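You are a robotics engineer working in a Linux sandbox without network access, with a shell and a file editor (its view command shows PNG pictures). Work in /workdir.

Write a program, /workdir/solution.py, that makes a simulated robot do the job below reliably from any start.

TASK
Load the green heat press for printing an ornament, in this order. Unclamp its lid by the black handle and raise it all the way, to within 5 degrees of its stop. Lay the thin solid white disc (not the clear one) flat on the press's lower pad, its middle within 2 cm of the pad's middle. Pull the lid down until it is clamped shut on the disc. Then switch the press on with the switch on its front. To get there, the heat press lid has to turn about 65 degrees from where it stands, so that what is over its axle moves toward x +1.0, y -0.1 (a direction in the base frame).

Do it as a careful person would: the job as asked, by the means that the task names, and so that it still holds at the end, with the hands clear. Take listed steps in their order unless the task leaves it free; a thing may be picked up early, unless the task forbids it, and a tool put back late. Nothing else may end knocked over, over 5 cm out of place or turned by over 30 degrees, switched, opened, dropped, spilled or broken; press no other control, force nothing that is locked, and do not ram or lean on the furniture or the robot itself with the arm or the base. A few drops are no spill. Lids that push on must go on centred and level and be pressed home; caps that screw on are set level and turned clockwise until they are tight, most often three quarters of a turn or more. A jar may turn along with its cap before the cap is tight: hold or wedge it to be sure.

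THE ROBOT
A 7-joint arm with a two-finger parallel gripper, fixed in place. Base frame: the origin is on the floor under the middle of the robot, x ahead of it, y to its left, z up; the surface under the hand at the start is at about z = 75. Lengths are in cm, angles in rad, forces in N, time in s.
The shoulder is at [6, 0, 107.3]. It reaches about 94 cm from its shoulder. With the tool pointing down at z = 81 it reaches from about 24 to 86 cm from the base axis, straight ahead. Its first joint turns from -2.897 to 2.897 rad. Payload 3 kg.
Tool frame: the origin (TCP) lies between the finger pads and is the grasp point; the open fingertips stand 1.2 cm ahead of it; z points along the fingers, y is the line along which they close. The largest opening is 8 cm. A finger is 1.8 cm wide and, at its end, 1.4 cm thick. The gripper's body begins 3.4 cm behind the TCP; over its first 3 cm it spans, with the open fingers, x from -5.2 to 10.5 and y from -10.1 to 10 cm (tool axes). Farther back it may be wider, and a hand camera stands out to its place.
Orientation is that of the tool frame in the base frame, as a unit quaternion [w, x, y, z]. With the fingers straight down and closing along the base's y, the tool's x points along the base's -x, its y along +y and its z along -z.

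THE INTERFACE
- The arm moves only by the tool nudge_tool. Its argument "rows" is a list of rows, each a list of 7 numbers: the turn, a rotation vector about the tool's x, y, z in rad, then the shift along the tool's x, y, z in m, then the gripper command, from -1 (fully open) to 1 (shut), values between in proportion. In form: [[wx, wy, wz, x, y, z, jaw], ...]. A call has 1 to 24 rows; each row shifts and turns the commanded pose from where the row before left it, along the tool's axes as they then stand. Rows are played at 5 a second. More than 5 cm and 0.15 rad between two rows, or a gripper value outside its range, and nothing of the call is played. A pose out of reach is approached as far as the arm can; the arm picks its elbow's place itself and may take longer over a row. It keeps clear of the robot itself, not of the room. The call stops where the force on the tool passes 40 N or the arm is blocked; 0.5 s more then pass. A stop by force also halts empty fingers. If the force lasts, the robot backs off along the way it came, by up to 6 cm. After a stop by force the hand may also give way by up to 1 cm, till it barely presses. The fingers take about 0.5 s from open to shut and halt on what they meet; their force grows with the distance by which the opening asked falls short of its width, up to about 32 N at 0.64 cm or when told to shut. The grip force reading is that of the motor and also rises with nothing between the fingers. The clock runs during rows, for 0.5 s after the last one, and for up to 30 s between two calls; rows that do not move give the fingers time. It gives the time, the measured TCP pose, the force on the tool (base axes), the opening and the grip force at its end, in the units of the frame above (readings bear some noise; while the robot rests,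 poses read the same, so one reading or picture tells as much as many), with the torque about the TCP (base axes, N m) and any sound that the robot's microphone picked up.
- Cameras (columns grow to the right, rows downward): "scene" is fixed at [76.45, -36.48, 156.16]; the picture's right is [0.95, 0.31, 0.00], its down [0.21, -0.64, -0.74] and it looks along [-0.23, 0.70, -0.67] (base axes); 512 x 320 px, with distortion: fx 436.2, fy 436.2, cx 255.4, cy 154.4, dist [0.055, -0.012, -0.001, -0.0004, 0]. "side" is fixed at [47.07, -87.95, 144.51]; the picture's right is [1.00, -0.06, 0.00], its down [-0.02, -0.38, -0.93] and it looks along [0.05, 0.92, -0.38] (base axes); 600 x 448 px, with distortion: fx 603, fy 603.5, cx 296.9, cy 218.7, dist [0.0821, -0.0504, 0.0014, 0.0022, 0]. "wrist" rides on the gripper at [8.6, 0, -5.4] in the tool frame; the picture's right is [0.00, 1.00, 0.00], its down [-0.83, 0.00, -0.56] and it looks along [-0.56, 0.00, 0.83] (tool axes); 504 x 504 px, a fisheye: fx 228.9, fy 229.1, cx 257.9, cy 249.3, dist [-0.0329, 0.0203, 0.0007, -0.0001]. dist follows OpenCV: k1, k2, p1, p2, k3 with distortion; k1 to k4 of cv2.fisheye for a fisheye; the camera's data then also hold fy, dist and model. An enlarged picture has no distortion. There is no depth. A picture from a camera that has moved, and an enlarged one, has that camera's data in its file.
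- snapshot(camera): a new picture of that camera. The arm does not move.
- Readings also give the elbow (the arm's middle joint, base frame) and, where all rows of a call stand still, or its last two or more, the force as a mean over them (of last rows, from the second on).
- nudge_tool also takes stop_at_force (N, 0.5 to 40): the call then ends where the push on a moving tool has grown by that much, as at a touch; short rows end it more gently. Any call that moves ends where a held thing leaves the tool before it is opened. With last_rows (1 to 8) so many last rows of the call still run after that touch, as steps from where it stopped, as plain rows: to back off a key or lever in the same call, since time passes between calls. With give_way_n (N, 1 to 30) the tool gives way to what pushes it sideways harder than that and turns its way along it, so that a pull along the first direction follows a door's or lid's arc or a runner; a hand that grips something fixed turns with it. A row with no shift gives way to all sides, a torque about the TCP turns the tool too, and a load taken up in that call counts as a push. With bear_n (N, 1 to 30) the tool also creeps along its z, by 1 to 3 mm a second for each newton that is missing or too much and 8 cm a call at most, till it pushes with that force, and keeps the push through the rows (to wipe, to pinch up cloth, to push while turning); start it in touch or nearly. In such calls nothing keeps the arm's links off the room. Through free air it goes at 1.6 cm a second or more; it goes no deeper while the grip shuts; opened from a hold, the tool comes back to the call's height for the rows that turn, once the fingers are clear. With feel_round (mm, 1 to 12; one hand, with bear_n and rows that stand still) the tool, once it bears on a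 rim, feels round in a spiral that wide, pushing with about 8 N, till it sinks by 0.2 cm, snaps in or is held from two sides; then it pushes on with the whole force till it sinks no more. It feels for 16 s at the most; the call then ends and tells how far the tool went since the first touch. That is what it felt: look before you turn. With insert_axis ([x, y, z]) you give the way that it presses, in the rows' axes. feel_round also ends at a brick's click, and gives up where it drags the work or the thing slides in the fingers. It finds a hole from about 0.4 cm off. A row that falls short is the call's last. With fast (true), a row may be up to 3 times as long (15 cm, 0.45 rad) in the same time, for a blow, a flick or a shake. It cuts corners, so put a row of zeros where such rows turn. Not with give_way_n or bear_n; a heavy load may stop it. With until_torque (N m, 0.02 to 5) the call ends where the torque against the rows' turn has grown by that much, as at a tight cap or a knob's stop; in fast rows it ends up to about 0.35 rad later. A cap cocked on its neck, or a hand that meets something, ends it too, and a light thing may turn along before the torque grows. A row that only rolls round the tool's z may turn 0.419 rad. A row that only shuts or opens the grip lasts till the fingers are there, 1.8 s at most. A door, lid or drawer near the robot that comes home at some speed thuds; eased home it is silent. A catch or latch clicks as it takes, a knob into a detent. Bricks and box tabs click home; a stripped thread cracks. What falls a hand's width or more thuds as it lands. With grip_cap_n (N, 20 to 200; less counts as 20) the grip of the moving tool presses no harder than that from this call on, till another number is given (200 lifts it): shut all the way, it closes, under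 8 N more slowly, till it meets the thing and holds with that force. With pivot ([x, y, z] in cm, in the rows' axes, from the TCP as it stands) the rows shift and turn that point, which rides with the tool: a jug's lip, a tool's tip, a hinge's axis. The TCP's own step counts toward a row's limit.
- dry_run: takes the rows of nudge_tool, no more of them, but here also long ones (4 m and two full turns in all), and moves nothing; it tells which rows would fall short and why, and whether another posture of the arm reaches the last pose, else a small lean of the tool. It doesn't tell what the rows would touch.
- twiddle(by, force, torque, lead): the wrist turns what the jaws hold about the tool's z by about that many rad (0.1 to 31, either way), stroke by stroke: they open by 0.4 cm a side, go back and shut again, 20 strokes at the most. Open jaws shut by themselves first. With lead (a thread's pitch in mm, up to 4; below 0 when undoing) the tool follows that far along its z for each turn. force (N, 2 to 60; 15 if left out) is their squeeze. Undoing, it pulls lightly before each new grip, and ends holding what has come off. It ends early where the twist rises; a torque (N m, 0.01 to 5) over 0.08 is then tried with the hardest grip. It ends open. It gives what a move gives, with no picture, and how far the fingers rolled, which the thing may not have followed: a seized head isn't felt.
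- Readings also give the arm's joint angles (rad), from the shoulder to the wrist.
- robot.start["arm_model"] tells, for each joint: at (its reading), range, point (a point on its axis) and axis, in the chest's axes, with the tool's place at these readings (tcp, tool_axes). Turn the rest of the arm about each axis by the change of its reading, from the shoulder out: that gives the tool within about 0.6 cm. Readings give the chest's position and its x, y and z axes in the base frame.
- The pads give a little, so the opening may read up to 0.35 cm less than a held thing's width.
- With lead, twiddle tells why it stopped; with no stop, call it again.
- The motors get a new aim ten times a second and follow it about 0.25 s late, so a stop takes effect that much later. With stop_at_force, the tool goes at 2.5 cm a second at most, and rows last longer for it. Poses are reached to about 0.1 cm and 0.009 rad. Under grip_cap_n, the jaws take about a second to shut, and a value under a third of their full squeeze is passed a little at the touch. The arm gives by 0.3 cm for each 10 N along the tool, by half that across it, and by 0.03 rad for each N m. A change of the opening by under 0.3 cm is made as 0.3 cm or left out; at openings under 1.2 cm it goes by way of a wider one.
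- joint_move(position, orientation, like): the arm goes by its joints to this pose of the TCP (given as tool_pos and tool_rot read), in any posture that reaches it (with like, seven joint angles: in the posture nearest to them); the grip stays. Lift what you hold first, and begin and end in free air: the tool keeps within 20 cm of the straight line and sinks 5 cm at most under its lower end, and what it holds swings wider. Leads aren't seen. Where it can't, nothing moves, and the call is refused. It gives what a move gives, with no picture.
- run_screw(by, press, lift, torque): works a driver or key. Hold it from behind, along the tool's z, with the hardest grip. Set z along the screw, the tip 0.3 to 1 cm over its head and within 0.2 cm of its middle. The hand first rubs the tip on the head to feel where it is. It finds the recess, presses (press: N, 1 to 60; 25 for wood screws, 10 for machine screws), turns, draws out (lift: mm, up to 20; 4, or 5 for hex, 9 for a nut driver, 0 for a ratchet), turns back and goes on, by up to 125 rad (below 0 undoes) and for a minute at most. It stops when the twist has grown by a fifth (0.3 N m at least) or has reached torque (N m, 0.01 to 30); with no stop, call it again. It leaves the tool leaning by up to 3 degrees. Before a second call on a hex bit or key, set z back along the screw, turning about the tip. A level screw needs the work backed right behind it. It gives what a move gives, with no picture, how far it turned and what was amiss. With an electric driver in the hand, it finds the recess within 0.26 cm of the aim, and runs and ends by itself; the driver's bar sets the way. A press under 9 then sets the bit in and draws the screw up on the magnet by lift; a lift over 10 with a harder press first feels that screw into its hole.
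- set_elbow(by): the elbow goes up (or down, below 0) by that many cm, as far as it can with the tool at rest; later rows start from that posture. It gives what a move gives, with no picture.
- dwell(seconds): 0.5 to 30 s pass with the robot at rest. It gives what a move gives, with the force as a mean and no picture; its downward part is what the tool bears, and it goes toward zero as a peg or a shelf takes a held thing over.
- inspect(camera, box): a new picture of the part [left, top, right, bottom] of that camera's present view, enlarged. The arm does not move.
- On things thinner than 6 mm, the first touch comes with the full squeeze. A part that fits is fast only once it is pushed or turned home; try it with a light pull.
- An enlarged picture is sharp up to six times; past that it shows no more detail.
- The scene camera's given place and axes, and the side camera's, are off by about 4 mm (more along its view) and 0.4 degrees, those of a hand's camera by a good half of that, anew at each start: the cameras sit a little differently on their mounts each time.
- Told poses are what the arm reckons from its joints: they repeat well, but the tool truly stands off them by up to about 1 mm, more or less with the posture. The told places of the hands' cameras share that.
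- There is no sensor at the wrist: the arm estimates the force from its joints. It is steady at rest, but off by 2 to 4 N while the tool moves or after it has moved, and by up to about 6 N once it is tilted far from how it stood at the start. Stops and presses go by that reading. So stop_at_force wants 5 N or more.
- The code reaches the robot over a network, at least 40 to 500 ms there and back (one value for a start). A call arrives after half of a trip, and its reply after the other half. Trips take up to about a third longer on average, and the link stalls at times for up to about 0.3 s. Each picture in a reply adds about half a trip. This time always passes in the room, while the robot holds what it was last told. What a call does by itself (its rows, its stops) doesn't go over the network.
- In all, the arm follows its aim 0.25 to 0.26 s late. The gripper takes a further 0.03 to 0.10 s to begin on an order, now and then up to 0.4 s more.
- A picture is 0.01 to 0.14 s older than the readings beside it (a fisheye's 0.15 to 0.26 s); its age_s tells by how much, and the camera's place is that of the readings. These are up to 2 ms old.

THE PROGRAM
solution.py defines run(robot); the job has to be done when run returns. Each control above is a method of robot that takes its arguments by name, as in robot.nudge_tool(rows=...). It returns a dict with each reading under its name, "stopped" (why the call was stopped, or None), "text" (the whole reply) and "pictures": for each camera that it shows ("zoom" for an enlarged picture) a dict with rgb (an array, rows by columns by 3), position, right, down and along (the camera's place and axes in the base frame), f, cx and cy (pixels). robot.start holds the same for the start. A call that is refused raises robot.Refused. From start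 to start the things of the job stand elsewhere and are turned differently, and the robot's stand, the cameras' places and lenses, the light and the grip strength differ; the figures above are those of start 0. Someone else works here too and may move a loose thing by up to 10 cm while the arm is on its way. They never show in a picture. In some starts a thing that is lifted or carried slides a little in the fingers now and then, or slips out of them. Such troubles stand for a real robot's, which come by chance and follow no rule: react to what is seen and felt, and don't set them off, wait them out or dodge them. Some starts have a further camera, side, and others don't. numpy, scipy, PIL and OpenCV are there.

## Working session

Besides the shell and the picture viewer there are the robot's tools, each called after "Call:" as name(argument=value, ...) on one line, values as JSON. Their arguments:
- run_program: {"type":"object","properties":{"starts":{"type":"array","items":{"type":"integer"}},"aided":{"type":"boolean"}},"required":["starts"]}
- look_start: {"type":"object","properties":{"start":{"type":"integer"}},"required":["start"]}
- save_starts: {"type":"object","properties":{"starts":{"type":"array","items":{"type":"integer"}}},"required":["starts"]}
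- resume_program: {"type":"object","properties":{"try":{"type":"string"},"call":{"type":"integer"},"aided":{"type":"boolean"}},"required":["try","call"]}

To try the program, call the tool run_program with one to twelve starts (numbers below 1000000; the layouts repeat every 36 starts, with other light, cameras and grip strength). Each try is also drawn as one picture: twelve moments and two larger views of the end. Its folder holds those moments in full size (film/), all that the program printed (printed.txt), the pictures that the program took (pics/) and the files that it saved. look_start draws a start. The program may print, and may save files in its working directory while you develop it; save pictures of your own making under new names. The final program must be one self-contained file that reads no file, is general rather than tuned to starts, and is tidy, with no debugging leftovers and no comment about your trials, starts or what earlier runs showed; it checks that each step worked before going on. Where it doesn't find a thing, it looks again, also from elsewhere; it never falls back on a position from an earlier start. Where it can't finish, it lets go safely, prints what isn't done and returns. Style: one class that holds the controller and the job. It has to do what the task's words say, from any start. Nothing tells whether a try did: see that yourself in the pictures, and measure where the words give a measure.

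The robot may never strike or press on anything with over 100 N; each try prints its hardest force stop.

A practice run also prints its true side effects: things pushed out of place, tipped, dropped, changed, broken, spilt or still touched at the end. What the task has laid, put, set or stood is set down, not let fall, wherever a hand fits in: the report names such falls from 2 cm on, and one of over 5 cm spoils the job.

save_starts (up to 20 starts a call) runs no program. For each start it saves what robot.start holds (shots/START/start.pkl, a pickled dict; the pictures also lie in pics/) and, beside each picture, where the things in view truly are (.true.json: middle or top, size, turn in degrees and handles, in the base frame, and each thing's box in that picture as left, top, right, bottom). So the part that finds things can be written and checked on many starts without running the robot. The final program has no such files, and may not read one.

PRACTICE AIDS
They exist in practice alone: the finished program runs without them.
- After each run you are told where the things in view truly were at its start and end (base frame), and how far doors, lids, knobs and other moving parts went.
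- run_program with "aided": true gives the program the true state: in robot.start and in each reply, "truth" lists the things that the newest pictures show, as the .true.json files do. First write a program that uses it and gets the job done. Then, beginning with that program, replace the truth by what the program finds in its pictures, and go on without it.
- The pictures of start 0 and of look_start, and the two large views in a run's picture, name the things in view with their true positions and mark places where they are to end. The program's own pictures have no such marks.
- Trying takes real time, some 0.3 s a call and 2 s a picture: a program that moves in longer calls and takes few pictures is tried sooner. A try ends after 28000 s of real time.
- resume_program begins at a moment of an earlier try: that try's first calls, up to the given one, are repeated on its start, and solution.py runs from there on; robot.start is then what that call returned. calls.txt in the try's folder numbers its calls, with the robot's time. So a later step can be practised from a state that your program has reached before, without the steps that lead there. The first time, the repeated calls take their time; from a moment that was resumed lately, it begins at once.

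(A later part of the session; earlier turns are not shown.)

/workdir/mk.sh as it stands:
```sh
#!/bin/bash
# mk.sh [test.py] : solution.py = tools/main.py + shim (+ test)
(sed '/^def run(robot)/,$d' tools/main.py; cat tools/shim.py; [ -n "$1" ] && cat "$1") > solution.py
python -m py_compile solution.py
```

View /workdir/runs/029_start220/film.png

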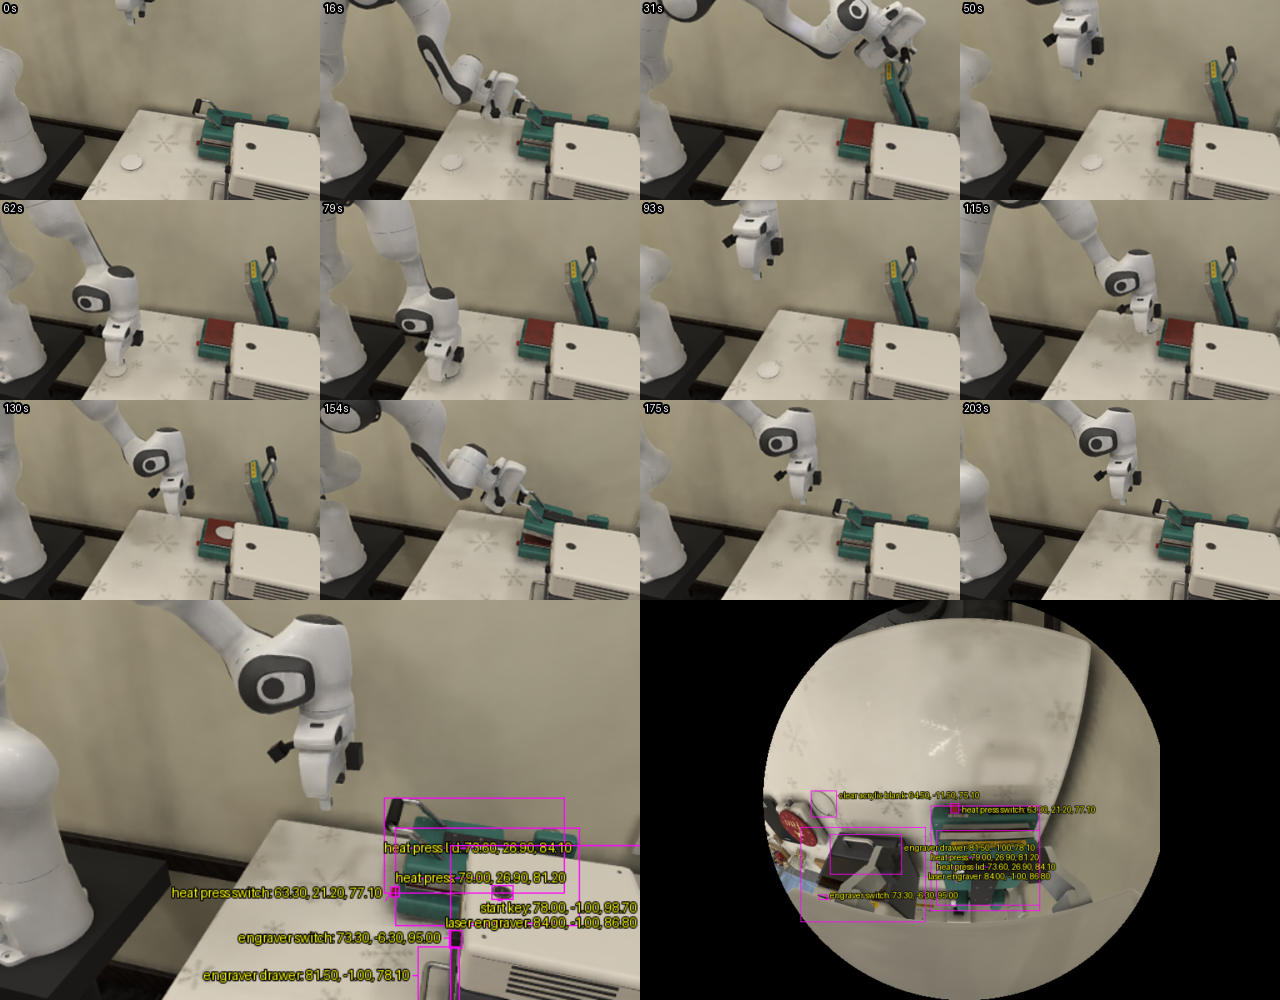

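Call:
run_program(starts=[224,225,226,227,228,229,230,231,232,233,234,235])

```text
start 224: the program ran to its end; ended at 149 s after 82 calls; force stops 0; side effects: none; picture: runs/030_start224/film.png
truly, at the start (base frame, cm): heat press lid middle [66.1, 39.9, 84.0], turned to -0.0 degrees (shut 0.0, open 65.0); white print blank middle [48.1, -5.8, 75.1], turned 54.0 degrees; heat press switch middle [55.6, 36.3, 77.1], slid to 0.0 (shut 0.0, open 1.4); engraver switch middle [68.4, 3.7, 95.0], slid to 0.0 (shut 0.0, open 1.4); start key middle [73.0, 9.0, 98.7], slid to -0.0 (shut 0.0, open 0.2); turntable switch middle [57.8, -14.3, 76.7], slid to 0.0 (shut 0.0, open 1.4); turntable plate middle [66.0, -15.0, 79.2], turned to 0.0 degrees (shut 0.0, open 360.0); display turntable middle [66.0, -15.0, 76.8], turned -90.0 degrees; clear acrylic blank middle [59.5, -1.5, 75.1], turned -90.0 degrees; laser engraver middle [79.0, 9.0, 86.8], turned -90.0 degrees
truly, at the end (base frame, cm): heat press lid middle [66.1, 39.8, 84.1], turned to 0.1 degrees (shut 0.0, open 65.0); white print blank middle [65.0, 39.4, 81.1], turned 54.0 degrees; heat press switch middle [55.5, 34.8, 77.1], slid to 1.4 (shut 0.0, open 1.4); heat press middle [71.5, 39.4, 81.2], turned -94.0 degrees; start key middle [73.0, 9.0, 98.7], slid to -0.0 (shut 0.0, open 0.2); engraver switch middle [68.4, 3.7, 95.0], slid to 0.0 (shut 0.0, open 1.4)
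truly, parts that move: heat press lid turns from 0 (shut) to 65 (open) degrees: -0 at the start, -0 to 65 on the way, 0.1 at the end; heat press switch slides from 0 (shut) to 14 (open) mm: 0 at the start, 0 to 14 on the way, 14 at the end; engraver switch slides from 0 (shut) to 14 (open) mm: 0 at the start, 0 to 0 on the way, 0 at the end; start key slides from 0 (shut) to 2 (open) mm: -0 at the start, -0 to -0 on the way, -0 at the end; turntable switch slides from 0 (shut) to 14 (open) mm: 0 at the start, 0 to 0 on the way, 0 at the end; turntable plate turns from 0 (shut) to 360 (open) degrees: 0 at the start, 0 to 0 on the way, 0 at the end; engraver drawer slides from 0 (shut) to 155 (open) mm: 0 at the start, 0 to 0 on the way, 0 at the end; kitchen scale tare button slides from 0 (shut) to 2 (open) mm: -0 at the start, -0 to -0 on the way, -0 at the end
The disc is clamped in the press and the press is on.

start 225: the program ran to its end; ended at 227 s after 133 calls; force stops 0; side effects: none; picture: runs/030_start225/film.png
truly, at the start (base frame, cm): heat press lid middle [31.1, -76.5, 84.0], turned to -0.0 degrees (shut 0.0, open 65.0); white print blank middle [27.7, -60.9, 75.1], turned 75.0 degrees; heat press switch middle [27.3, -66.1, 77.1], slid to 0.0 (shut 0.0, open 1.4)
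truly, at the end (base frame, cm): heat press lid middle [31.0, -76.5, 84.1], turned to 0.1 degrees (shut 0.0, open 65.0); white print blank middle [30.6, -75.7, 81.1], turned 77.0 degrees; heat press switch middle [25.8, -66.0, 77.1], slid to 1.4 (shut 0.0, open 1.4); heat press middle [30.7, -81.9, 81.2], turned 177.0 degrees; start key middle [4.0, -83.0, 98.7], slid to -0.0 (shut 0.0, open 0.2); engraver switch middle [-1.3, -78.3, 95.0], slid to 0.0 (shut 0.0, open 1.4); clear acrylic blank middle [-6.5, -69.5, 75.1], turned 180.0 degrees; laser engraver middle [4.0, -89.0, 86.8], turned 180.0 degrees; engraver drawer middle [4.0, -86.5, 78.1], slid to 0.0 (shut 0.0, open 15.5)
truly, parts that move: heat press lid turns from 0 (shut) to 65 (open) degrees: -0 at the start, -0 to 65 on the way, 0.1 at the end; heat press switch slides from 0 (shut) to 14 (open) mm: 0 at the start, 0 to 14 on the way, 14 at the end; engraver switch slides from 0 (shut) to 14 (open) mm: 0 at the start, 0 to 0 on the way, 0 at the end; start key slides from 0 (shut) to 2 (open) mm: -0 at the start, -0 to -0 on the way, -0 at the end; engraver drawer slides from 0 (shut) to 155 (open) mm: 0 at the start, 0 to 0 on the way, 0 at the end
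The disc has left the fingers; looking for it again.
The disc is clamped in the press and the press is on.

start 226: the program ran to its end; ended at 142 s after 83 calls; force stops 0; side effects: none; picture: runs/030_start226/film.png
truly, at the start (base frame, cm): heat press lid middle [73.6, 32.0, 84.0], turned to -0.0 degrees (shut 0.0, open 65.0); white print blank middle [56.4, 18.7, 75.1], turned 15.0 degrees; heat press switch middle [63.4, 27.7, 77.1], slid to 0.0 (shut 0.0, open 1.4)
truly, at the end (base frame, cm): heat press lid middle [73.6, 31.9, 84.1], turned to 0.1 degrees (shut 0.0, open 65.0); white print blank middle [72.5, 31.4, 81.1], turned 14.0 degrees; heat press switch middle [63.3, 26.1, 77.1], slid to 1.4 (shut 0.0, open 1.4); heat press middle [79.0, 31.9, 81.2], turned -90.0 degrees; start key middle [78.0, 4.0, 98.7], slid to -0.0 (shut 0.0, open 0.2); engraver switch middle [73.3, -1.3, 95.0], slid to 0.0 (shut 0.0, open 1.4); laser engraver middle [84.0, 4.0, 86.8], turned -90.0 degrees; clear acrylic blank middle [64.5, -6.5, 75.1], turned -90.0 degrees; engraver drawer middle [81.5, 4.0, 78.1], slid to 0.0 (shut 0.0, open 15.5)
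truly, parts that move: heat press lid turns from 0 (shut) to 65 (open) degrees: -0 at the start, -0 to 65 on the way, 0.1 at the end; heat press switch slides from 0 (shut) to 14 (open) mm: 0 at the start, 0 to 14 on the way, 14 at the end; engraver switch slides from 0 (shut) to 14 (open) mm: 0 at the start, 0 to 0 on the way, 0 at the end; start key slides from 0 (shut) to 2 (open) mm: -0 at the start, -0 to -0 on the way, -0 at the end; engraver drawer slides from 0 (shut) to 155 (open) mm: 0 at the start, 0 to 0 on the way, 0 at the end; turntable plate turns from 0 (shut) to 360 (open) degrees: 0 at the start, 0 to 0 on the way, 0 at the end
The disc is clamped in the press and the press is on.

start 227: the program ran to its end; ended at 169 s after 83 calls; force stops 0; side effects: none; picture: runs/030_start227/film.png
truly, at the start (base frame, cm): heat press lid middle [73.6, 32.0, 84.0], turned to -0.0 degrees (shut 0.0, open 65.0); white print blank middle [41.2, -11.7, 75.1], turned 155.0 degrees; heat press switch middle [63.4, 27.7, 77.1], slid to 0.0 (shut 0.0, open 1.4)
truly, at the end (base frame, cm): heat press lid middle [73.6, 32.0, 84.1], turned to 0.1 degrees (shut 0.0, open 65.0); white print blank middle [72.5, 31.6, 81.1], turned 155.0 degrees; heat press switch middle [63.3, 26.2, 77.1], slid to 1.4 (shut 0.0, open 1.4); heat press middle [79.0, 32.0, 81.2], turned -90.0 degrees; start key middle [78.0, 4.0, 98.7], slid to -0.0 (shut 0.0, open 0.2); engraver switch middle [73.4, -1.3, 95.0], slid to 0.0 (shut 0.0, open 1.4); laser engraver middle [84.0, 4.0, 86.8], turned -90.0 degrees; clear acrylic blank middle [64.5, -6.5, 75.1], turned -90.0 degrees; engraver drawer middle [81.5, 4.0, 78.1], slid to 0.0 (shut 0.0, open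 15.5)
truly, parts that move: heat press lid turns from 0 (shut) to 65 (open) degrees: -0 at the start, -0 to 65 on the way, 0.1 at the end; heat press switch slides from 0 (shut) to 14 (open) mm: 0 at the start, 0 to 14 on the way, 14 at the end; engraver switch slides from 0 (shut) to 14 (open) mm: 0 at the start, 0 to 0 on the way, 0 at the end; start key slides from 0 (shut) to 2 (open) mm: -0 at the start, -0 to -0 on the way, -0 at the end; engraver drawer slides from 0 (shut) to 155 (open) mm: 0 at the start, 0 to 0 on the way, 0 at the end; turntable switch slides from 0 (shut) to 14 (open) mm: 0 at the start, 0 to 0 on the way, 0 at the end; turntable plate turns from 0 (shut) to 360 (open) degrees: 0 at the start, 0 to 0 on the way, 0 at the end; kitchen scale tare button slides from 0 (shut) to 2 (open) mm: -0 at the start, -0 to -0 on the way, -0 at the end
The disc is clamped in the press and the press is on.

start 228: the program ran to its end; ended at 172 s after 83 calls; force stops 0; side effects: none; picture: runs/030_start228/film.png
truly, at the start (base frame, cm): heat press lid middle [74.9, 38.2, 84.0], turned to -0.0 degrees (shut 0.0, open 65.0); white print blank middle [52.7, -10.5, 75.1], turned 131.0 degrees; heat press switch middle [64.5, 34.4, 77.1], slid to 0.0 (shut 0.0, open 1.4)
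truly, at the end (base frame, cm): heat press lid middle [74.9, 38.1, 84.1], turned to 0.1 degrees (shut 0.0, open 65.0); white print blank middle [73.5, 37.4, 81.1], turned 131.0 degrees; heat press switch middle [64.4, 32.8, 77.1], slid to 1.4 (shut 0.0, open 1.4); heat press middle [80.2, 37.9, 81.2], turned -92.0 degrees; start key middle [78.0, 4.0, 98.7], slid to -0.0 (shut 0.0, open 0.2); engraver switch middle [73.4, -1.3, 95.0], slid to 0.0 (shut 0.0, open 1.4)
truly, parts that move: heat press lid turns from 0 (shut) to 65 (open) degrees: -0 at the start, -0 to 65 on the way, 0.1 at the end; heat press switch slides from 0 (shut) to 14 (open) mm: 0 at the start, 0 to 14 on the way, 14 at the end; start key slides from 0 (shut) to 2 (open) mm: -0 at the start, -0 to -0 on the way, -0 at the end; engraver switch slides from 0 (shut) to 14 (open) mm: 0 at the start, 0 to 0 on the way, 0 at the end; engraver drawer slides from 0 (shut) to 155 (open) mm: 0 at the start, 0 to 0 on the way, 0 at the end; turntable switch slides from 0 (shut) to 14 (open) mm: 0 at the start, 0 to 0 on the way, 0 at the end; turntable plate turns from 0 (shut) to 360 (open) degrees: 0 at the start, 0 to 0 on the way, 0 at the end; kitchen scale tare button slides from 0 (shut) to 2 (open) mm: -0 at the start, -0 to -0 on the way, -0 at the end
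The disc is clamped in the press and the press is on.

start 229: the program ran to its end; ended at 148 s after 81 calls; force stops 0; side effects: none; picture: runs/030_start229/film.png
truly, at the start (base frame, cm): heat press lid middle [68.6, 32.0, 84.0], turned to -0.0 degrees (shut 0.0, open 65.0); white print blank middle [43.9, 23.5, 75.1], turned -94.0 degrees; heat press switch middle [58.4, 27.7, 77.1], slid to 0.0 (shut 0.0, open 1.4); start key middle [73.0, 4.0, 98.7], slid to -0.0 (shut 0.0, open 0.2); engraver switch middle [68.4, -1.3, 95.0], slid to 0.0 (shut 0.0, open 1.4); laser engraver middle [79.0, 4.0, 86.8], turned -90.0 degrees; heat press middle [74.0, 32.0, 81.2], turned -90.0 degrees
truly, at the end (base frame, cm): heat press lid middle [68.6, 31.9, 84.1], turned to 0.1 degrees (shut 0.0, open 65.0); white print blank middle [67.9, 31.4, 81.1], turned -93.0 degrees; heat press switch middle [58.3, 26.1, 77.1], slid to 1.4 (shut 0.0, open 1.4); heat press middle [74.0, 31.9, 81.2], turned -90.0 degrees; start key middle [73.0, 4.0, 98.7], slid to -0.0 (shut 0.0, open 0.2); engraver switch middle [68.4, -1.3, 95.0], slid to 0.0 (shut 0.0, open 1.4); laser engraver middle [79.0, 4.0, 86.8], turned -90.0 degrees; clear acrylic blank middle [59.5, -6.5, 75.1], turned -90.0 degrees; engraver drawer middle [76.5, 4.0, 78.1], slid to 0.0 (shut 0.0, open 15.5)
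truly, parts that move: heat press lid turns from 0 (shut) to 65 (open) degrees: -0 at the start, -0 to 65 on the way, 0.1 at the end; heat press switch slides from 0 (shut) to 14 (open) mm: 0 at the start, 0 to 14 on the way, 14 at the end; start key slides from 0 (shut) to 2 (open) mm: -0 at the start, -0 to -0 on the way, -0 at the end; engraver switch slides from 0 (shut) to 14 (open) mm: 0 at the start, 0 to 0 on the way, 0 at the end; engraver drawer slides from 0 (shut) to 155 (open) mm: 0 at the start, 0 to 0 on the way, 0 at the end; turntable switch slides from 0 (shut) to 14 (open) mm: 0 at the start, 0 to 0 on the way, 0 at the end; turntable plate turns from 0 (shut) to 360 (open) degrees: 0 at the start, 0 to 0 on the way, 0 at the end
The disc is clamped in the press and the press is on.

start 230: the program ran to its end; ended at 138 s after 81 calls; force stops 0; side effects: none; picture: runs/030_start230/film.png
truly, at the start (base frame, cm): heat press lid middle [80.4, 33.7, 84.0], turned to -0.0 degrees (shut 0.0, open 65.0); white print blank middle [59.8, 26.9, 75.1], turned 14.0 degrees; heat press switch middle [70.7, 28.3, 77.1], slid to 0.0 (shut 0.0, open 1.4); engraver switch middle [78.4, -1.3, 95.0], slid to 0.0 (shut 0.0, open 1.4); start key middle [83.0, 4.0, 98.7], slid to -0.0 (shut 0.0, open 0.2); laser engraver middle [89.0, 4.0, 86.8], turned -90.0 degrees
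truly, at the end (base frame, cm): heat press lid middle [80.4, 33.7, 84.1], turned to 0.1 degrees (shut 0.0, open 65.0); white print blank middle [79.7, 33.1, 81.1], turned 14.0 degrees; heat press switch middle [70.9, 26.9, 77.1], slid to 1.4 (shut 0.0, open 1.4); heat press middle [85.8, 34.3, 81.2], turned -84.0 degrees; start key middle [83.0, 4.0, 98.7], slid to -0.0 (shut 0.0, open 0.2); engraver switch middle [78.4, -1.3, 95.0], slid to 0.0 (shut 0.0, open 1.4); laser engraver middle [89.0, 4.0, 86.8], turned -90.0 degrees; engraver drawer middle [86.5, 4.0, 78.1], slid to 0.0 (shut 0.0, open 15.5); clear acrylic blank middle [69.5, -6.5, 75.1], turned -90.0 degrees
truly, parts that move: heat press lid turns from 0 (shut) to 65 (open) degrees: -0 at the start, -0 to 65 on the way, 0.1 at the end; heat press switch slides from 0 (shut) to 14 (open) mm: 0 at the start, 0 to 14 on the way, 14 at the end; engraver switch slides from 0 (shut) to 14 (open) mm: 0 at the start, 0 to 0 on the way, 0 at the end; start key slides from 0 (shut) to 2 (open) mm: -0 at the start, -0 to -0 on the way, -0 at the end; engraver drawer slides from 0 (shut) to 155 (open) mm: 0 at the start, 0 to 0 on the way, 0 at the end; turntable switch slides from 0 (shut) to 14 (open) mm: 0 at the start, 0 to 0 on the way, 0 at the end; turntable plate turns from 0 (shut) to 360 (open) degrees: 0 at the start, 0 to 0 on the way, 0 at the end
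The disc is clamped in the press and the press is on.

start 231: the program ran to its end; ended at 212 s after 128 calls; force stops 0; side effects: none; picture: runs/030_start231/film.png
truly, at the start (base frame, cm): heat press lid middle [73.8, 39.0, 84.0], turned to -0.0 degrees (shut 0.0, open 65.0); white print blank middle [54.8, -9.3, 75.1], turned 54.0 degrees; heat press switch middle [63.4, 35.2, 77.1], slid to 0.0 (shut 0.0, open 1.4); engraver switch middle [73.4, -1.3, 95.0], slid to 0.0 (shut 0.0, open 1.4); turntable switch middle [62.8, -19.3, 76.7], slid to 0.0 (shut 0.0, open 1.4); start key middle [78.0, 4.0, 98.7], slid to -0.0 (shut 0.0, open 0.2)
truly, at the end (base frame, cm): heat press lid middle [73.8, 38.9, 84.1], turned to 0.1 degrees (shut 0.0, open 65.0); white print blank middle [72.9, 38.4, 81.1], turned 45.0 degrees; heat press switch middle [63.3, 33.6, 77.1], slid to 1.4 (shut 0.0, open 1.4); heat press middle [79.2, 38.7, 81.2], turned -92.0 degrees; start key middle [78.0, 4.0, 98.7], slid to -0.0 (shut 0.0, open 0.2); engraver switch middle [73.4, -1.3, 95.0], slid to 0.0 (shut 0.0, open 1.4)
truly, parts that move: heat press lid turns from 0 (shut) to 65 (open) degrees: -0 at the start, -0 to 65 on the way, 0.1 at the end; heat press switch slides from 0 (shut) to 14 (open) mm: 0 at the start, 0 to 14 on the way, 14 at the end; engraver switch slides from 0 (shut) to 14 (open) mm: 0 at the start, 0 to 0 on the way, 0 at the end; turntable switch slides from 0 (shut) to 14 (open) mm: 0 at the start, 0 to 0 on the way, 0 at the end; start key slides from 0 (shut) to 2 (open) mm: -0 at the start, -0 to -0 on the way, -0 at the end; engraver drawer slides from 0 (shut) to 155 (open) mm: 0 at the start, 0 to 0 on the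 way, 0 at the end; turntable plate turns from 0 (shut) to 360 (open) degrees: 0 at the start, 0 to 0 on the way, 0 at the end; kitchen scale tare button slides from 0 (shut) to 2 (open) mm: -0 at the start, -0 to -0 on the way, -0 at the end
The disc has left the fingers; looking for it again.
The disc is clamped in the press and the press is on.

start 232: the program ran to its end; ended at 158 s after 90 calls; force stops 0; side effects: none; picture: runs/030_start232/film.png
truly, at the start (base frame, cm): heat press lid middle [82.6, -23.3, 84.0], turned to -0.0 degrees (shut 0.0, open 65.0); white print blank middle [36.8, -30.4, 75.1], turned -111.0 degrees
truly, at the end (base frame, cm): heat press lid middle [82.5, -23.3, 84.1], turned to 0.1 degrees (shut 0.0, open 65.0); white print blank middle [81.3, -22.6, 81.1], turned -110.0 degrees; heat press switch middle [71.7, -18.7, 77.1], slid to 1.4 (shut 0.0, open 1.4); heat press middle [85.8, -27.6, 81.2], turned -142.0 degrees; start key middle [65.1, -52.3, 98.7], slid to -0.0 (shut 0.0, open 0.2)
truly, parts that move: heat press lid turns from 0 (shut) to 65 (open) degrees: -0 at the start, -0 to 64.9 on the way, 0.1 at the end; engraver switch slides from 0 (shut) to 14 (open) mm: 0 at the start, 0 to 0 on the way, 0 at the end; start key slides from 0 (shut) to 2 (open) mm: -0 at the start, -0 to -0 on the way, -0 at the end; heat press switch slides from 0 (shut) to 14 (open) mm: 0 at the start, 0 to 14 on the way, 14 at the end; engraver drawer slides from 0 (shut) to 155 (open) mm: 0 at the start, 0 to 0 on the way, 0 at the end; turntable switch slides from 0 (shut) to 14 (open) mm: 0 at the start, 0 to 0 on the way, 0 at the end; turntable plate turns from 0 (shut) to 360 (open) degrees: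 0 at the start, 0 to 0 on the way, 0 at the end
The disc is clamped in the press and the press is on.

start 233: the program ran to its end; ended at 179 s after 100 calls; force stops 0; side effects: none; picture: runs/030_start233/film.png
truly, at the start (base frame, cm): heat press lid middle [71.4, 29.1, 84.0], turned to -0.0 degrees (shut 0.0, open 65.0); white print blank middle [45.1, 0.0, 75.1], turned 8.0 degrees; heat press switch middle [61.4, 24.3, 77.1], slid to 0.0 (shut 0.0, open 1.4)
truly, at the end (base frame, cm): heat press lid middle [71.4, 29.0, 84.1], turned to 0.1 degrees (shut 0.0, open 65.0); white print blank middle [70.5, 28.3, 81.1], turned 8.0 degrees; heat press switch middle [61.4, 22.8, 77.1], slid to 1.4 (shut 0.0, open 1.4); heat press middle [76.8, 29.3, 81.2], turned -87.0 degrees; engraver switch middle [73.4, -1.3, 95.0], slid to 0.0 (shut 0.0, open 1.4); start key middle [78.0, 4.0, 98.7], slid to -0.0 (shut 0.0, open 0.2); clear acrylic blank middle [64.5, -6.5, 75.1], turned -90.0 degrees; laser engraver middle [84.0, 4.0, 86.8], turned -90.0 degrees; engraver drawer middle [81.5, 4.0, 78.1], slid to 0.0 (shut 0.0, open 15.5)
truly, parts that move: heat press lid turns from 0 (shut) to 65 (open) degrees: -0 at the start, -0 to 65 on the way, 0.1 at the end; heat press switch slides from 0 (shut) to 14 (open) mm: 0 at the start, 0 to 14 on the way, 14 at the end; engraver switch slides from 0 (shut) to 14 (open) mm: 0 at the start, 0 to 0 on the way, 0 at the end; start key slides from 0 (shut) to 2 (open) mm: -0 at the start, -0 to -0 on the way, -0 at the end; engraver drawer slides from 0 (shut) to 155 (open) mm: 0 at the start, 0 to 0 on the way, 0 at the end; turntable switch slides from 0 (shut) to 14 (open) mm: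 0 at the start, 0 to 0 on the way, 0 at the end; turntable plate turns from 0 (shut) to 360 (open) degrees: 0 at the start, 0 to 0 on the way, 0 at the end
Trouble: the arm did not arrive (out of reach).
The disc is clamped in the press and the press is on.

start 234: the program ran to its end; ended at 148 s after 82 calls; force stops 0; side effects: none; picture: runs/030_start234/film.png
truly, at the start (base frame, cm): heat press lid middle [73.6, 37.0, 84.0], turned to -0.0 degrees (shut 0.0, open 65.0); white print blank middle [58.5, 32.1, 75.1], turned 52.0 degrees; heat press switch middle [63.4, 32.7, 77.1], slid to 0.0 (shut 0.0, open 1.4)
truly, at the end (base frame, cm): heat press lid middle [73.5, 36.9, 84.1], turned to 0.1 degrees (shut 0.0, open 65.0); white print blank middle [72.6, 36.2, 81.1], turned 53.0 degrees; heat press switch middle [63.3, 31.1, 77.1], slid to 1.4 (shut 0.0, open 1.4); heat press middle [78.9, 36.9, 81.2], turned -90.0 degrees; start key middle [78.0, 9.0, 98.7], slid to -0.0 (shut 0.0, open 0.2); engraver switch middle [73.4, 3.7, 95.0], slid to 0.0 (shut 0.0, open 1.4); laser engraver middle [84.0, 9.0, 86.8], turned -90.0 degrees; clear acrylic blank middle [64.5, -1.5, 75.1], turned -90.0 degrees; engraver drawer middle [81.5, 9.0, 78.1], slid to 0.0 (shut 0.0, open 15.5)
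truly, parts that move: heat press lid turns from 0 (shut) to 65 (open) degrees: -0 at the start, -0 to 65 on the way, 0.1 at the end; heat press switch slides from 0 (shut) to 14 (open) mm: 0 at the start, 0 to 14 on the way, 14 at the end; engraver switch slides from 0 (shut) to 14 (open) mm: 0 at the start, 0 to 0 on the way, 0 at the end; start key slides from 0 (shut) to 2 (open) mm: -0 at the start, -0 to -0 on the way, -0 at the end; engraver drawer slides from 0 (shut) to 155 (open) mm: 0 at the start, 0 to 0 on the way, 0 at the end; turntable plate turns from 0 (shut) to 360 (open) degrees: 0 at the start, 0 to 0 on the way, 0 at the end
The disc is clamped in the press and the press is on.

start 235: the program ran to its end; ended at 208 s after 129 calls; force stops 0; side effects: none; picture: runs/030_start235/film.png
truly, at the start (base frame, cm): heat press lid middle [68.6, 32.0, 84.0], turned to -0.0 degrees (shut 0.0, open 65.0); white print blank middle [34.9, 24.0, 75.1], turned -54.0 degrees; heat press switch middle [58.4, 27.7, 77.1], slid to 0.0 (shut 0.0, open 1.4); start key middle [73.0, 4.0, 98.7], slid to -0.0 (shut 0.0, open 0.2); engraver switch middle [68.3, -1.3, 95.0], slid to 0.0 (shut 0.0, open 1.4)
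truly, at the end (base frame, cm): heat press lid middle [68.6, 31.9, 84.1], turned to 0.1 degrees (shut 0.0, open 65.0); white print blank middle [67.5, 31.4, 81.1], turned -57.0 degrees; heat press switch middle [58.3, 26.2, 77.1], slid to 1.4 (shut 0.0, open 1.4); heat press middle [74.0, 31.9, 81.2], turned -90.0 degrees; start key middle [73.0, 4.0, 98.7], slid to -0.0 (shut 0.0, open 0.2); engraver switch middle [68.3, -1.3, 95.0], slid to 0.0 (shut 0.0, open 1.4); laser engraver middle [79.0, 4.0, 86.8], turned -90.0 degrees; clear acrylic blank middle [59.5, -6.5, 75.1], turned -90.0 degrees; engraver drawer middle [76.5, 4.0, 78.1], slid to 0.0 (shut 0.0, open 15.5)
truly, parts that move: heat press lid turns from 0 (shut) to 65 (open) degrees: -0 at the start, -0 to 65 on the way, 0.1 at the end; heat press switch slides from 0 (shut) to 14 (open) mm: 0 at the start, 0 to 14 on the way, 14 at the end; start key slides from 0 (shut) to 2 (open) mm: -0 at the start, -0 to -0 on the way, -0 at the end; engraver switch slides from 0 (shut) to 14 (open) mm: 0 at the start, 0 to 0 on the way, 0 at the end; engraver drawer slides from 0 (shut) to 155 (open) mm: 0 at the start, 0 to 0 on the way, 0 at the end; turntable switch slides from 0 (shut) to 14 (open) mm: 0 at the start, 0 to 0 on the way, 0 at the end; turntable plate turns from 0 (shut) to 360 (open) degrees: 0 at the start, 0 to 0 on the way, 0 at the end
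The disc has left the fingers; looking for it again.
The disc has left the fingers; looking for it again.
The disc is clamped in the press and the press is on.
```

```bash
cd /workdir && cp solution.py tools/final_v1.py && ./mk.sh
```

```text
(no output)
```

Call:
run_program(starts=[233,225,231])

```text
start 233: the program ran to its end; ended at 177 s after 100 calls; force stops 1, the hardest at 40 N; side effects: none; picture: runs/031_start233/film.png
truly, at the start (base frame, cm): heat press lid middle [71.4, 29.1, 84.0], turned to -0.0 degrees (shut 0.0, open 65.0); white print blank middle [45.1, 0.0, 75.1], turned 8.0 degrees; heat press switch middle [61.4, 24.3, 77.1], slid to 0.0 (shut 0.0, open 1.4)
truly, at the end (base frame, cm): heat press lid middle [71.4, 29.0, 84.1], turned to 0.1 degrees (shut 0.0, open 65.0); white print blank middle [70.4, 28.3, 81.1], turned 9.0 degrees; heat press switch middle [61.4, 22.8, 77.1], slid to 1.4 (shut 0.0, open 1.4); heat press middle [76.8, 29.3, 81.2], turned -87.0 degrees; engraver switch middle [73.4, -1.3, 95.0], slid to 0.0 (shut 0.0, open 1.4); start key middle [78.0, 4.0, 98.7], slid to -0.0 (shut 0.0, open 0.2); clear acrylic blank middle [64.5, -6.5, 75.1], turned -90.0 degrees; laser engraver middle [84.0, 4.0, 86.8], turned -90.0 degrees; engraver drawer middle [81.5, 4.0, 78.1], slid to 0.0 (shut 0.0, open 15.5)
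truly, parts that move: heat press lid turns from 0 (shut) to 65 (open) degrees: -0 at the start, -0 to 65 on the way, 0.1 at the end; heat press switch slides from 0 (shut) to 14 (open) mm: 0 at the start, 0 to 14 on the way, 14 at the end; engraver switch slides from 0 (shut) to 14 (open) mm: 0 at the start, 0 to 0 on the way, 0 at the end; start key slides from 0 (shut) to 2 (open) mm: -0 at the start, -0 to -0 on the way, -0 at the end; engraver drawer slides from 0 (shut) to 155 (open) mm: 0 at the start, 0 to 0 on the way, 0 at the end; turntable switch slides from 0 (shut) to 14 (open) mm: 0 at the start, 0 to 0 on the way, 0 at the end; turntable plate turns from 0 (shut) to 360 (open) degrees: 0 at the start, 0 to 0 on the way, 0 at the end
Trouble: the arm did not arrive (out of reach).
The disc is clamped in the press and the press is on.

start 225: the program ran to its end; ended at 160 s after 83 calls; force stops 0; side effects: none; picture: runs/031_start225/film.png
truly, at the start (base frame, cm): heat press lid middle [31.1, -76.5, 84.0], turned to -0.0 degrees (shut 0.0, open 65.0); white print blank middle [27.7, -60.9, 75.1], turned 75.0 degrees; heat press switch middle [27.3, -66.1, 77.1], slid to 0.0 (shut 0.0, open 1.4)
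truly, at the end (base frame, cm): heat press lid middle [31.0, -76.5, 84.1], turned to 0.1 degrees (shut 0.0, open 65.0); white print blank middle [30.4, -75.6, 81.1], turned 75.0 degrees; heat press switch middle [25.8, -66.0, 77.1], slid to 1.4 (shut 0.0, open 1.4); heat press middle [30.7, -81.9, 81.2], turned 177.0 degrees; start key middle [4.0, -83.0, 98.7], slid to -0.0 (shut 0.0, open 0.2); engraver switch middle [-1.3, -78.3, 95.0], slid to 0.0 (shut 0.0, open 1.4); clear acrylic blank middle [-6.5, -69.5, 75.1], turned 180.0 degrees; laser engraver middle [4.0, -89.0, 86.8], turned 180.0 degrees; engraver drawer middle [4.0, -86.5, 78.1], slid to 0.0 (shut 0.0, open 15.5)
truly, parts that move: heat press lid turns from 0 (shut) to 65 (open) degrees: -0 at the start, -0 to 65 on the way, 0.1 at the end; heat press switch slides from 0 (shut) to 14 (open) mm: 0 at the start, 0 to 14 on the way, 14 at the end; engraver switch slides from 0 (shut) to 14 (open) mm: 0 at the start, 0 to 0 on the way, 0 at the end; start key slides from 0 (shut) to 2 (open) mm: -0 at the start, -0 to -0 on the way, -0 at the end; engraver drawer slides from 0 (shut) to 155 (open) mm: 0 at the start, 0 to 0 on the way, 0 at the end
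The disc is clamped in the press and the press is on.

start 231: the program ran to its end; ended at 148 s after 82 calls; force stops 0; side effects: none; picture: runs/031_start231/film.png
truly, at the start (base frame, cm): heat press lid middle [73.8, 39.0, 84.0], turned to -0.0 degrees (shut 0.0, open 65.0); white print blank middle [54.8, -9.3, 75.1], turned 54.0 degrees; heat press switch middle [63.4, 35.2, 77.1], slid to 0.0 (shut 0.0, open 1.4); engraver switch middle [73.4, -1.3, 95.0], slid to 0.0 (shut 0.0, open 1.4); turntable switch middle [62.8, -19.3, 76.7], slid to 0.0 (shut 0.0, open 1.4); start key middle [78.0, 4.0, 98.7], slid to -0.0 (shut 0.0, open 0.2)
truly, at the end (base frame, cm): heat press lid middle [73.8, 39.0, 84.1], turned to 0.1 degrees (shut 0.0, open 65.0); white print blank middle [72.9, 38.4, 81.1], turned 54.0 degrees; heat press switch middle [63.3, 33.7, 77.1], slid to 1.4 (shut 0.0, open 1.4); heat press middle [79.2, 38.8, 81.2], turned -92.0 degrees; start key middle [78.0, 4.0, 98.7], slid to -0.0 (shut 0.0, open 0.2); engraver switch middle [73.4, -1.3, 95.0], slid to 0.0 (shut 0.0, open 1.4)
truly, parts that move: heat press lid turns from 0 (shut) to 65 (open) degrees: -0 at the start, -0 to 65 on the way, 0.1 at the end; heat press switch slides from 0 (shut) to 14 (open) mm: 0 at the start, 0 to 14 on the way, 14 at the end; engraver switch slides from 0 (shut) to 14 (open) mm: 0 at the start, 0 to 0 on the way, 0 at the end; turntable switch slides from 0 (shut) to 14 (open) mm: 0 at the start, 0 to 0 on the way, 0 at the end; start key slides from 0 (shut) to 2 (open) mm: -0 at the start, -0 to -0 on the way, -0 at the end; engraver drawer slides from 0 (shut) to 155 (open) mm: 0 at the start, 0 to 0 on the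 way, 0 at the end; turntable plate turns from 0 (shut) to 360 (open) degrees: 0 at the start, 0 to 0 on the way, 0 at the end; kitchen scale tare button slides from 0 (shut) to 2 (open) mm: -0 at the start, -0 to -0 on the way, -0 at the end
The disc is clamped in the press and the press is on.
```

```bash
cd /workdir && grep -B7 -A4 -m1 'short' runs/031_start233/log.txt | sed 's/ F \[.*elb/ elb/' | cut -c1-330; for s in 225 231; do echo "## $s"; sed -n '/find_disc/,/take_posture/p' runs/031_start$s/log.txt | grep -E 'set_gap<pick|set_gap<lay|carry_disc<load|e 0\.[89]|fit light|find_disc' | sed 's/ elb.*//' | cut -c1-90; done
```

```text
 55  89.4 take_handle<close_lid    [  8.93  -0.02 112.08] elb [-48. -14. 132.] q [ 0.83  0.5  -0.54  1.67 -0.36  0.19 -0.84]  
 56  90.6 set_gap<take_handle      [  8.93  -0.02 112.08] elb [-48. -14. 132.] q [ 0.83  0.5  -0.54  1.67 -0.36  0.19 -0.84]  
 57  91.7 set_gap<take_handle      [  8.89  -0.01 112.04] elb [-48. -14. 132.] q [ 0.83  0.5  -0.54  1.67 -0.36  0.19 -0.84]  
 58  92.7 set_gap<swing            [  8.91  -0.05 112.1 ] elb [-48. -14. 132.] q [ 0.83  0.5  -0.55  1.67 -0.36  0.19 -0.83]  
 59  98.0 swing<close_lid          [-10.31   0.06  94.35] elb [-63.   5. 117.] q [ 1.78  1.19 -1.34  2.42 -0.24 -0.56 -0.12]  
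 60  99.0 swing<close_lid          [-10.3    0.09  94.35] elb [-63.   5. 117.] q [ 1.78  1.19 -1.34  2.42 -0.24 -0.56 -0.12]  
 61 100.2 set_gap<close_lid        [-10.3    0.09  94.34] elb [-63.   5. 117.] q [ 1.78  1.19 -1.34  2.42 -0.24 -0.56 -0.12]  
 62 101.9 close_lid<attempt        [-10.65   0.09  93.41] elb [-62.   5. 118.] q [ 1.76  1.13 -1.21  2.43  0.08 -0.58 -0.43]  short
       time: 101.9 | tool_pos: [60.1, 28.48, 93.41] | tool_rot: [-0.398, 0.603, -0.576, 0.383] | wrist_force: [4.6, 5.1, -0.3] | ft_torque: [-0.36, 0.0, 0.24] | finger_gap: 2.4 | grasp_force: 22.2 | joint angles: [1.756, 1.127, -1.211, 2.433, 0.082, -0.576, -0.428] | elbow: [8.09, 30.69, 118.29] | out of reach, approached as far
 63 108.1 set_gap<leave_handle     [-10.79   0.13  92.53] elb [-62.   5. 118.] q [ 1.75  1.15 -1.2   2.43  0.09 -0.58 -0.42]  
 64 110.1 back_off<leave_handle    [-20.07   0.08  97.37] elb [-73.   3. 122.] q [ 2.13  1.02 -1.37  2.72  0.14 -0.5  -0.47]  click
 65 111.8 leave_handle<close_lid   [-23.91  -4.48 106.79] elb [-77. -15. 136.] q [ 2.85  0.62 -2.21  2.77  0.19  0.15 -0.62]  short
## 225
 27  50.1 find_disc<load_disc      [-29.97 -20.09 112.03] F [-0.  1.  2.] gap 7.99
   disc [-14.87  -4.    75.3 ] r 3.73 e 0.94 b 0.15
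   disc [-15.06  -3.87  75.3 ] r 3.69 e 0.86 b 0.13
 42  67.5 set_gap<pick_disc        [-14.86  -3.94  76.21] F [-1.  1.  5.] gap 7.36
 43  73.0 carry_disc<load_disc     [-0.43 -0.49 83.96] F [-2. -1.  4.] gap 7.36
   disc [-0.16 -0.59 81.3 ] r 3.77 e 0.98 b 0.35
## 231
 27  46.5 find_disc<load_disc      [-29.91 -19.98 112.04] F [-0.  2. -0.] gap 7.99
   disc [-16.34 -48.93  75.3 ] r 3.75 e 0.99 b 0.27
   disc [-16.41 -49.04  75.3 ] r 3.75 e 0.91 b 0.24
 39  60.5 set_gap<pick_disc        [-16.32 -48.98  76.38] F [-1.  2.  0.] gap 7.34
 40  65.9 carry_disc<load_disc     [-18.88 -18.99  78.07] F [-0.  1. -1.] gap 7.34
 41  71.3 carry_disc<load_disc     [-4.51 -0.96 83.9 ] F [-1.  3. -1.] gap 7.34
 42  72.8 carry_disc<load_disc     [-0.22 -0.46 83.94] F [-1.  2. -0.] gap 7.34
   disc [-0.12 -0.51 81.3 ] r 3.77 e 0.99 b 0.34
```

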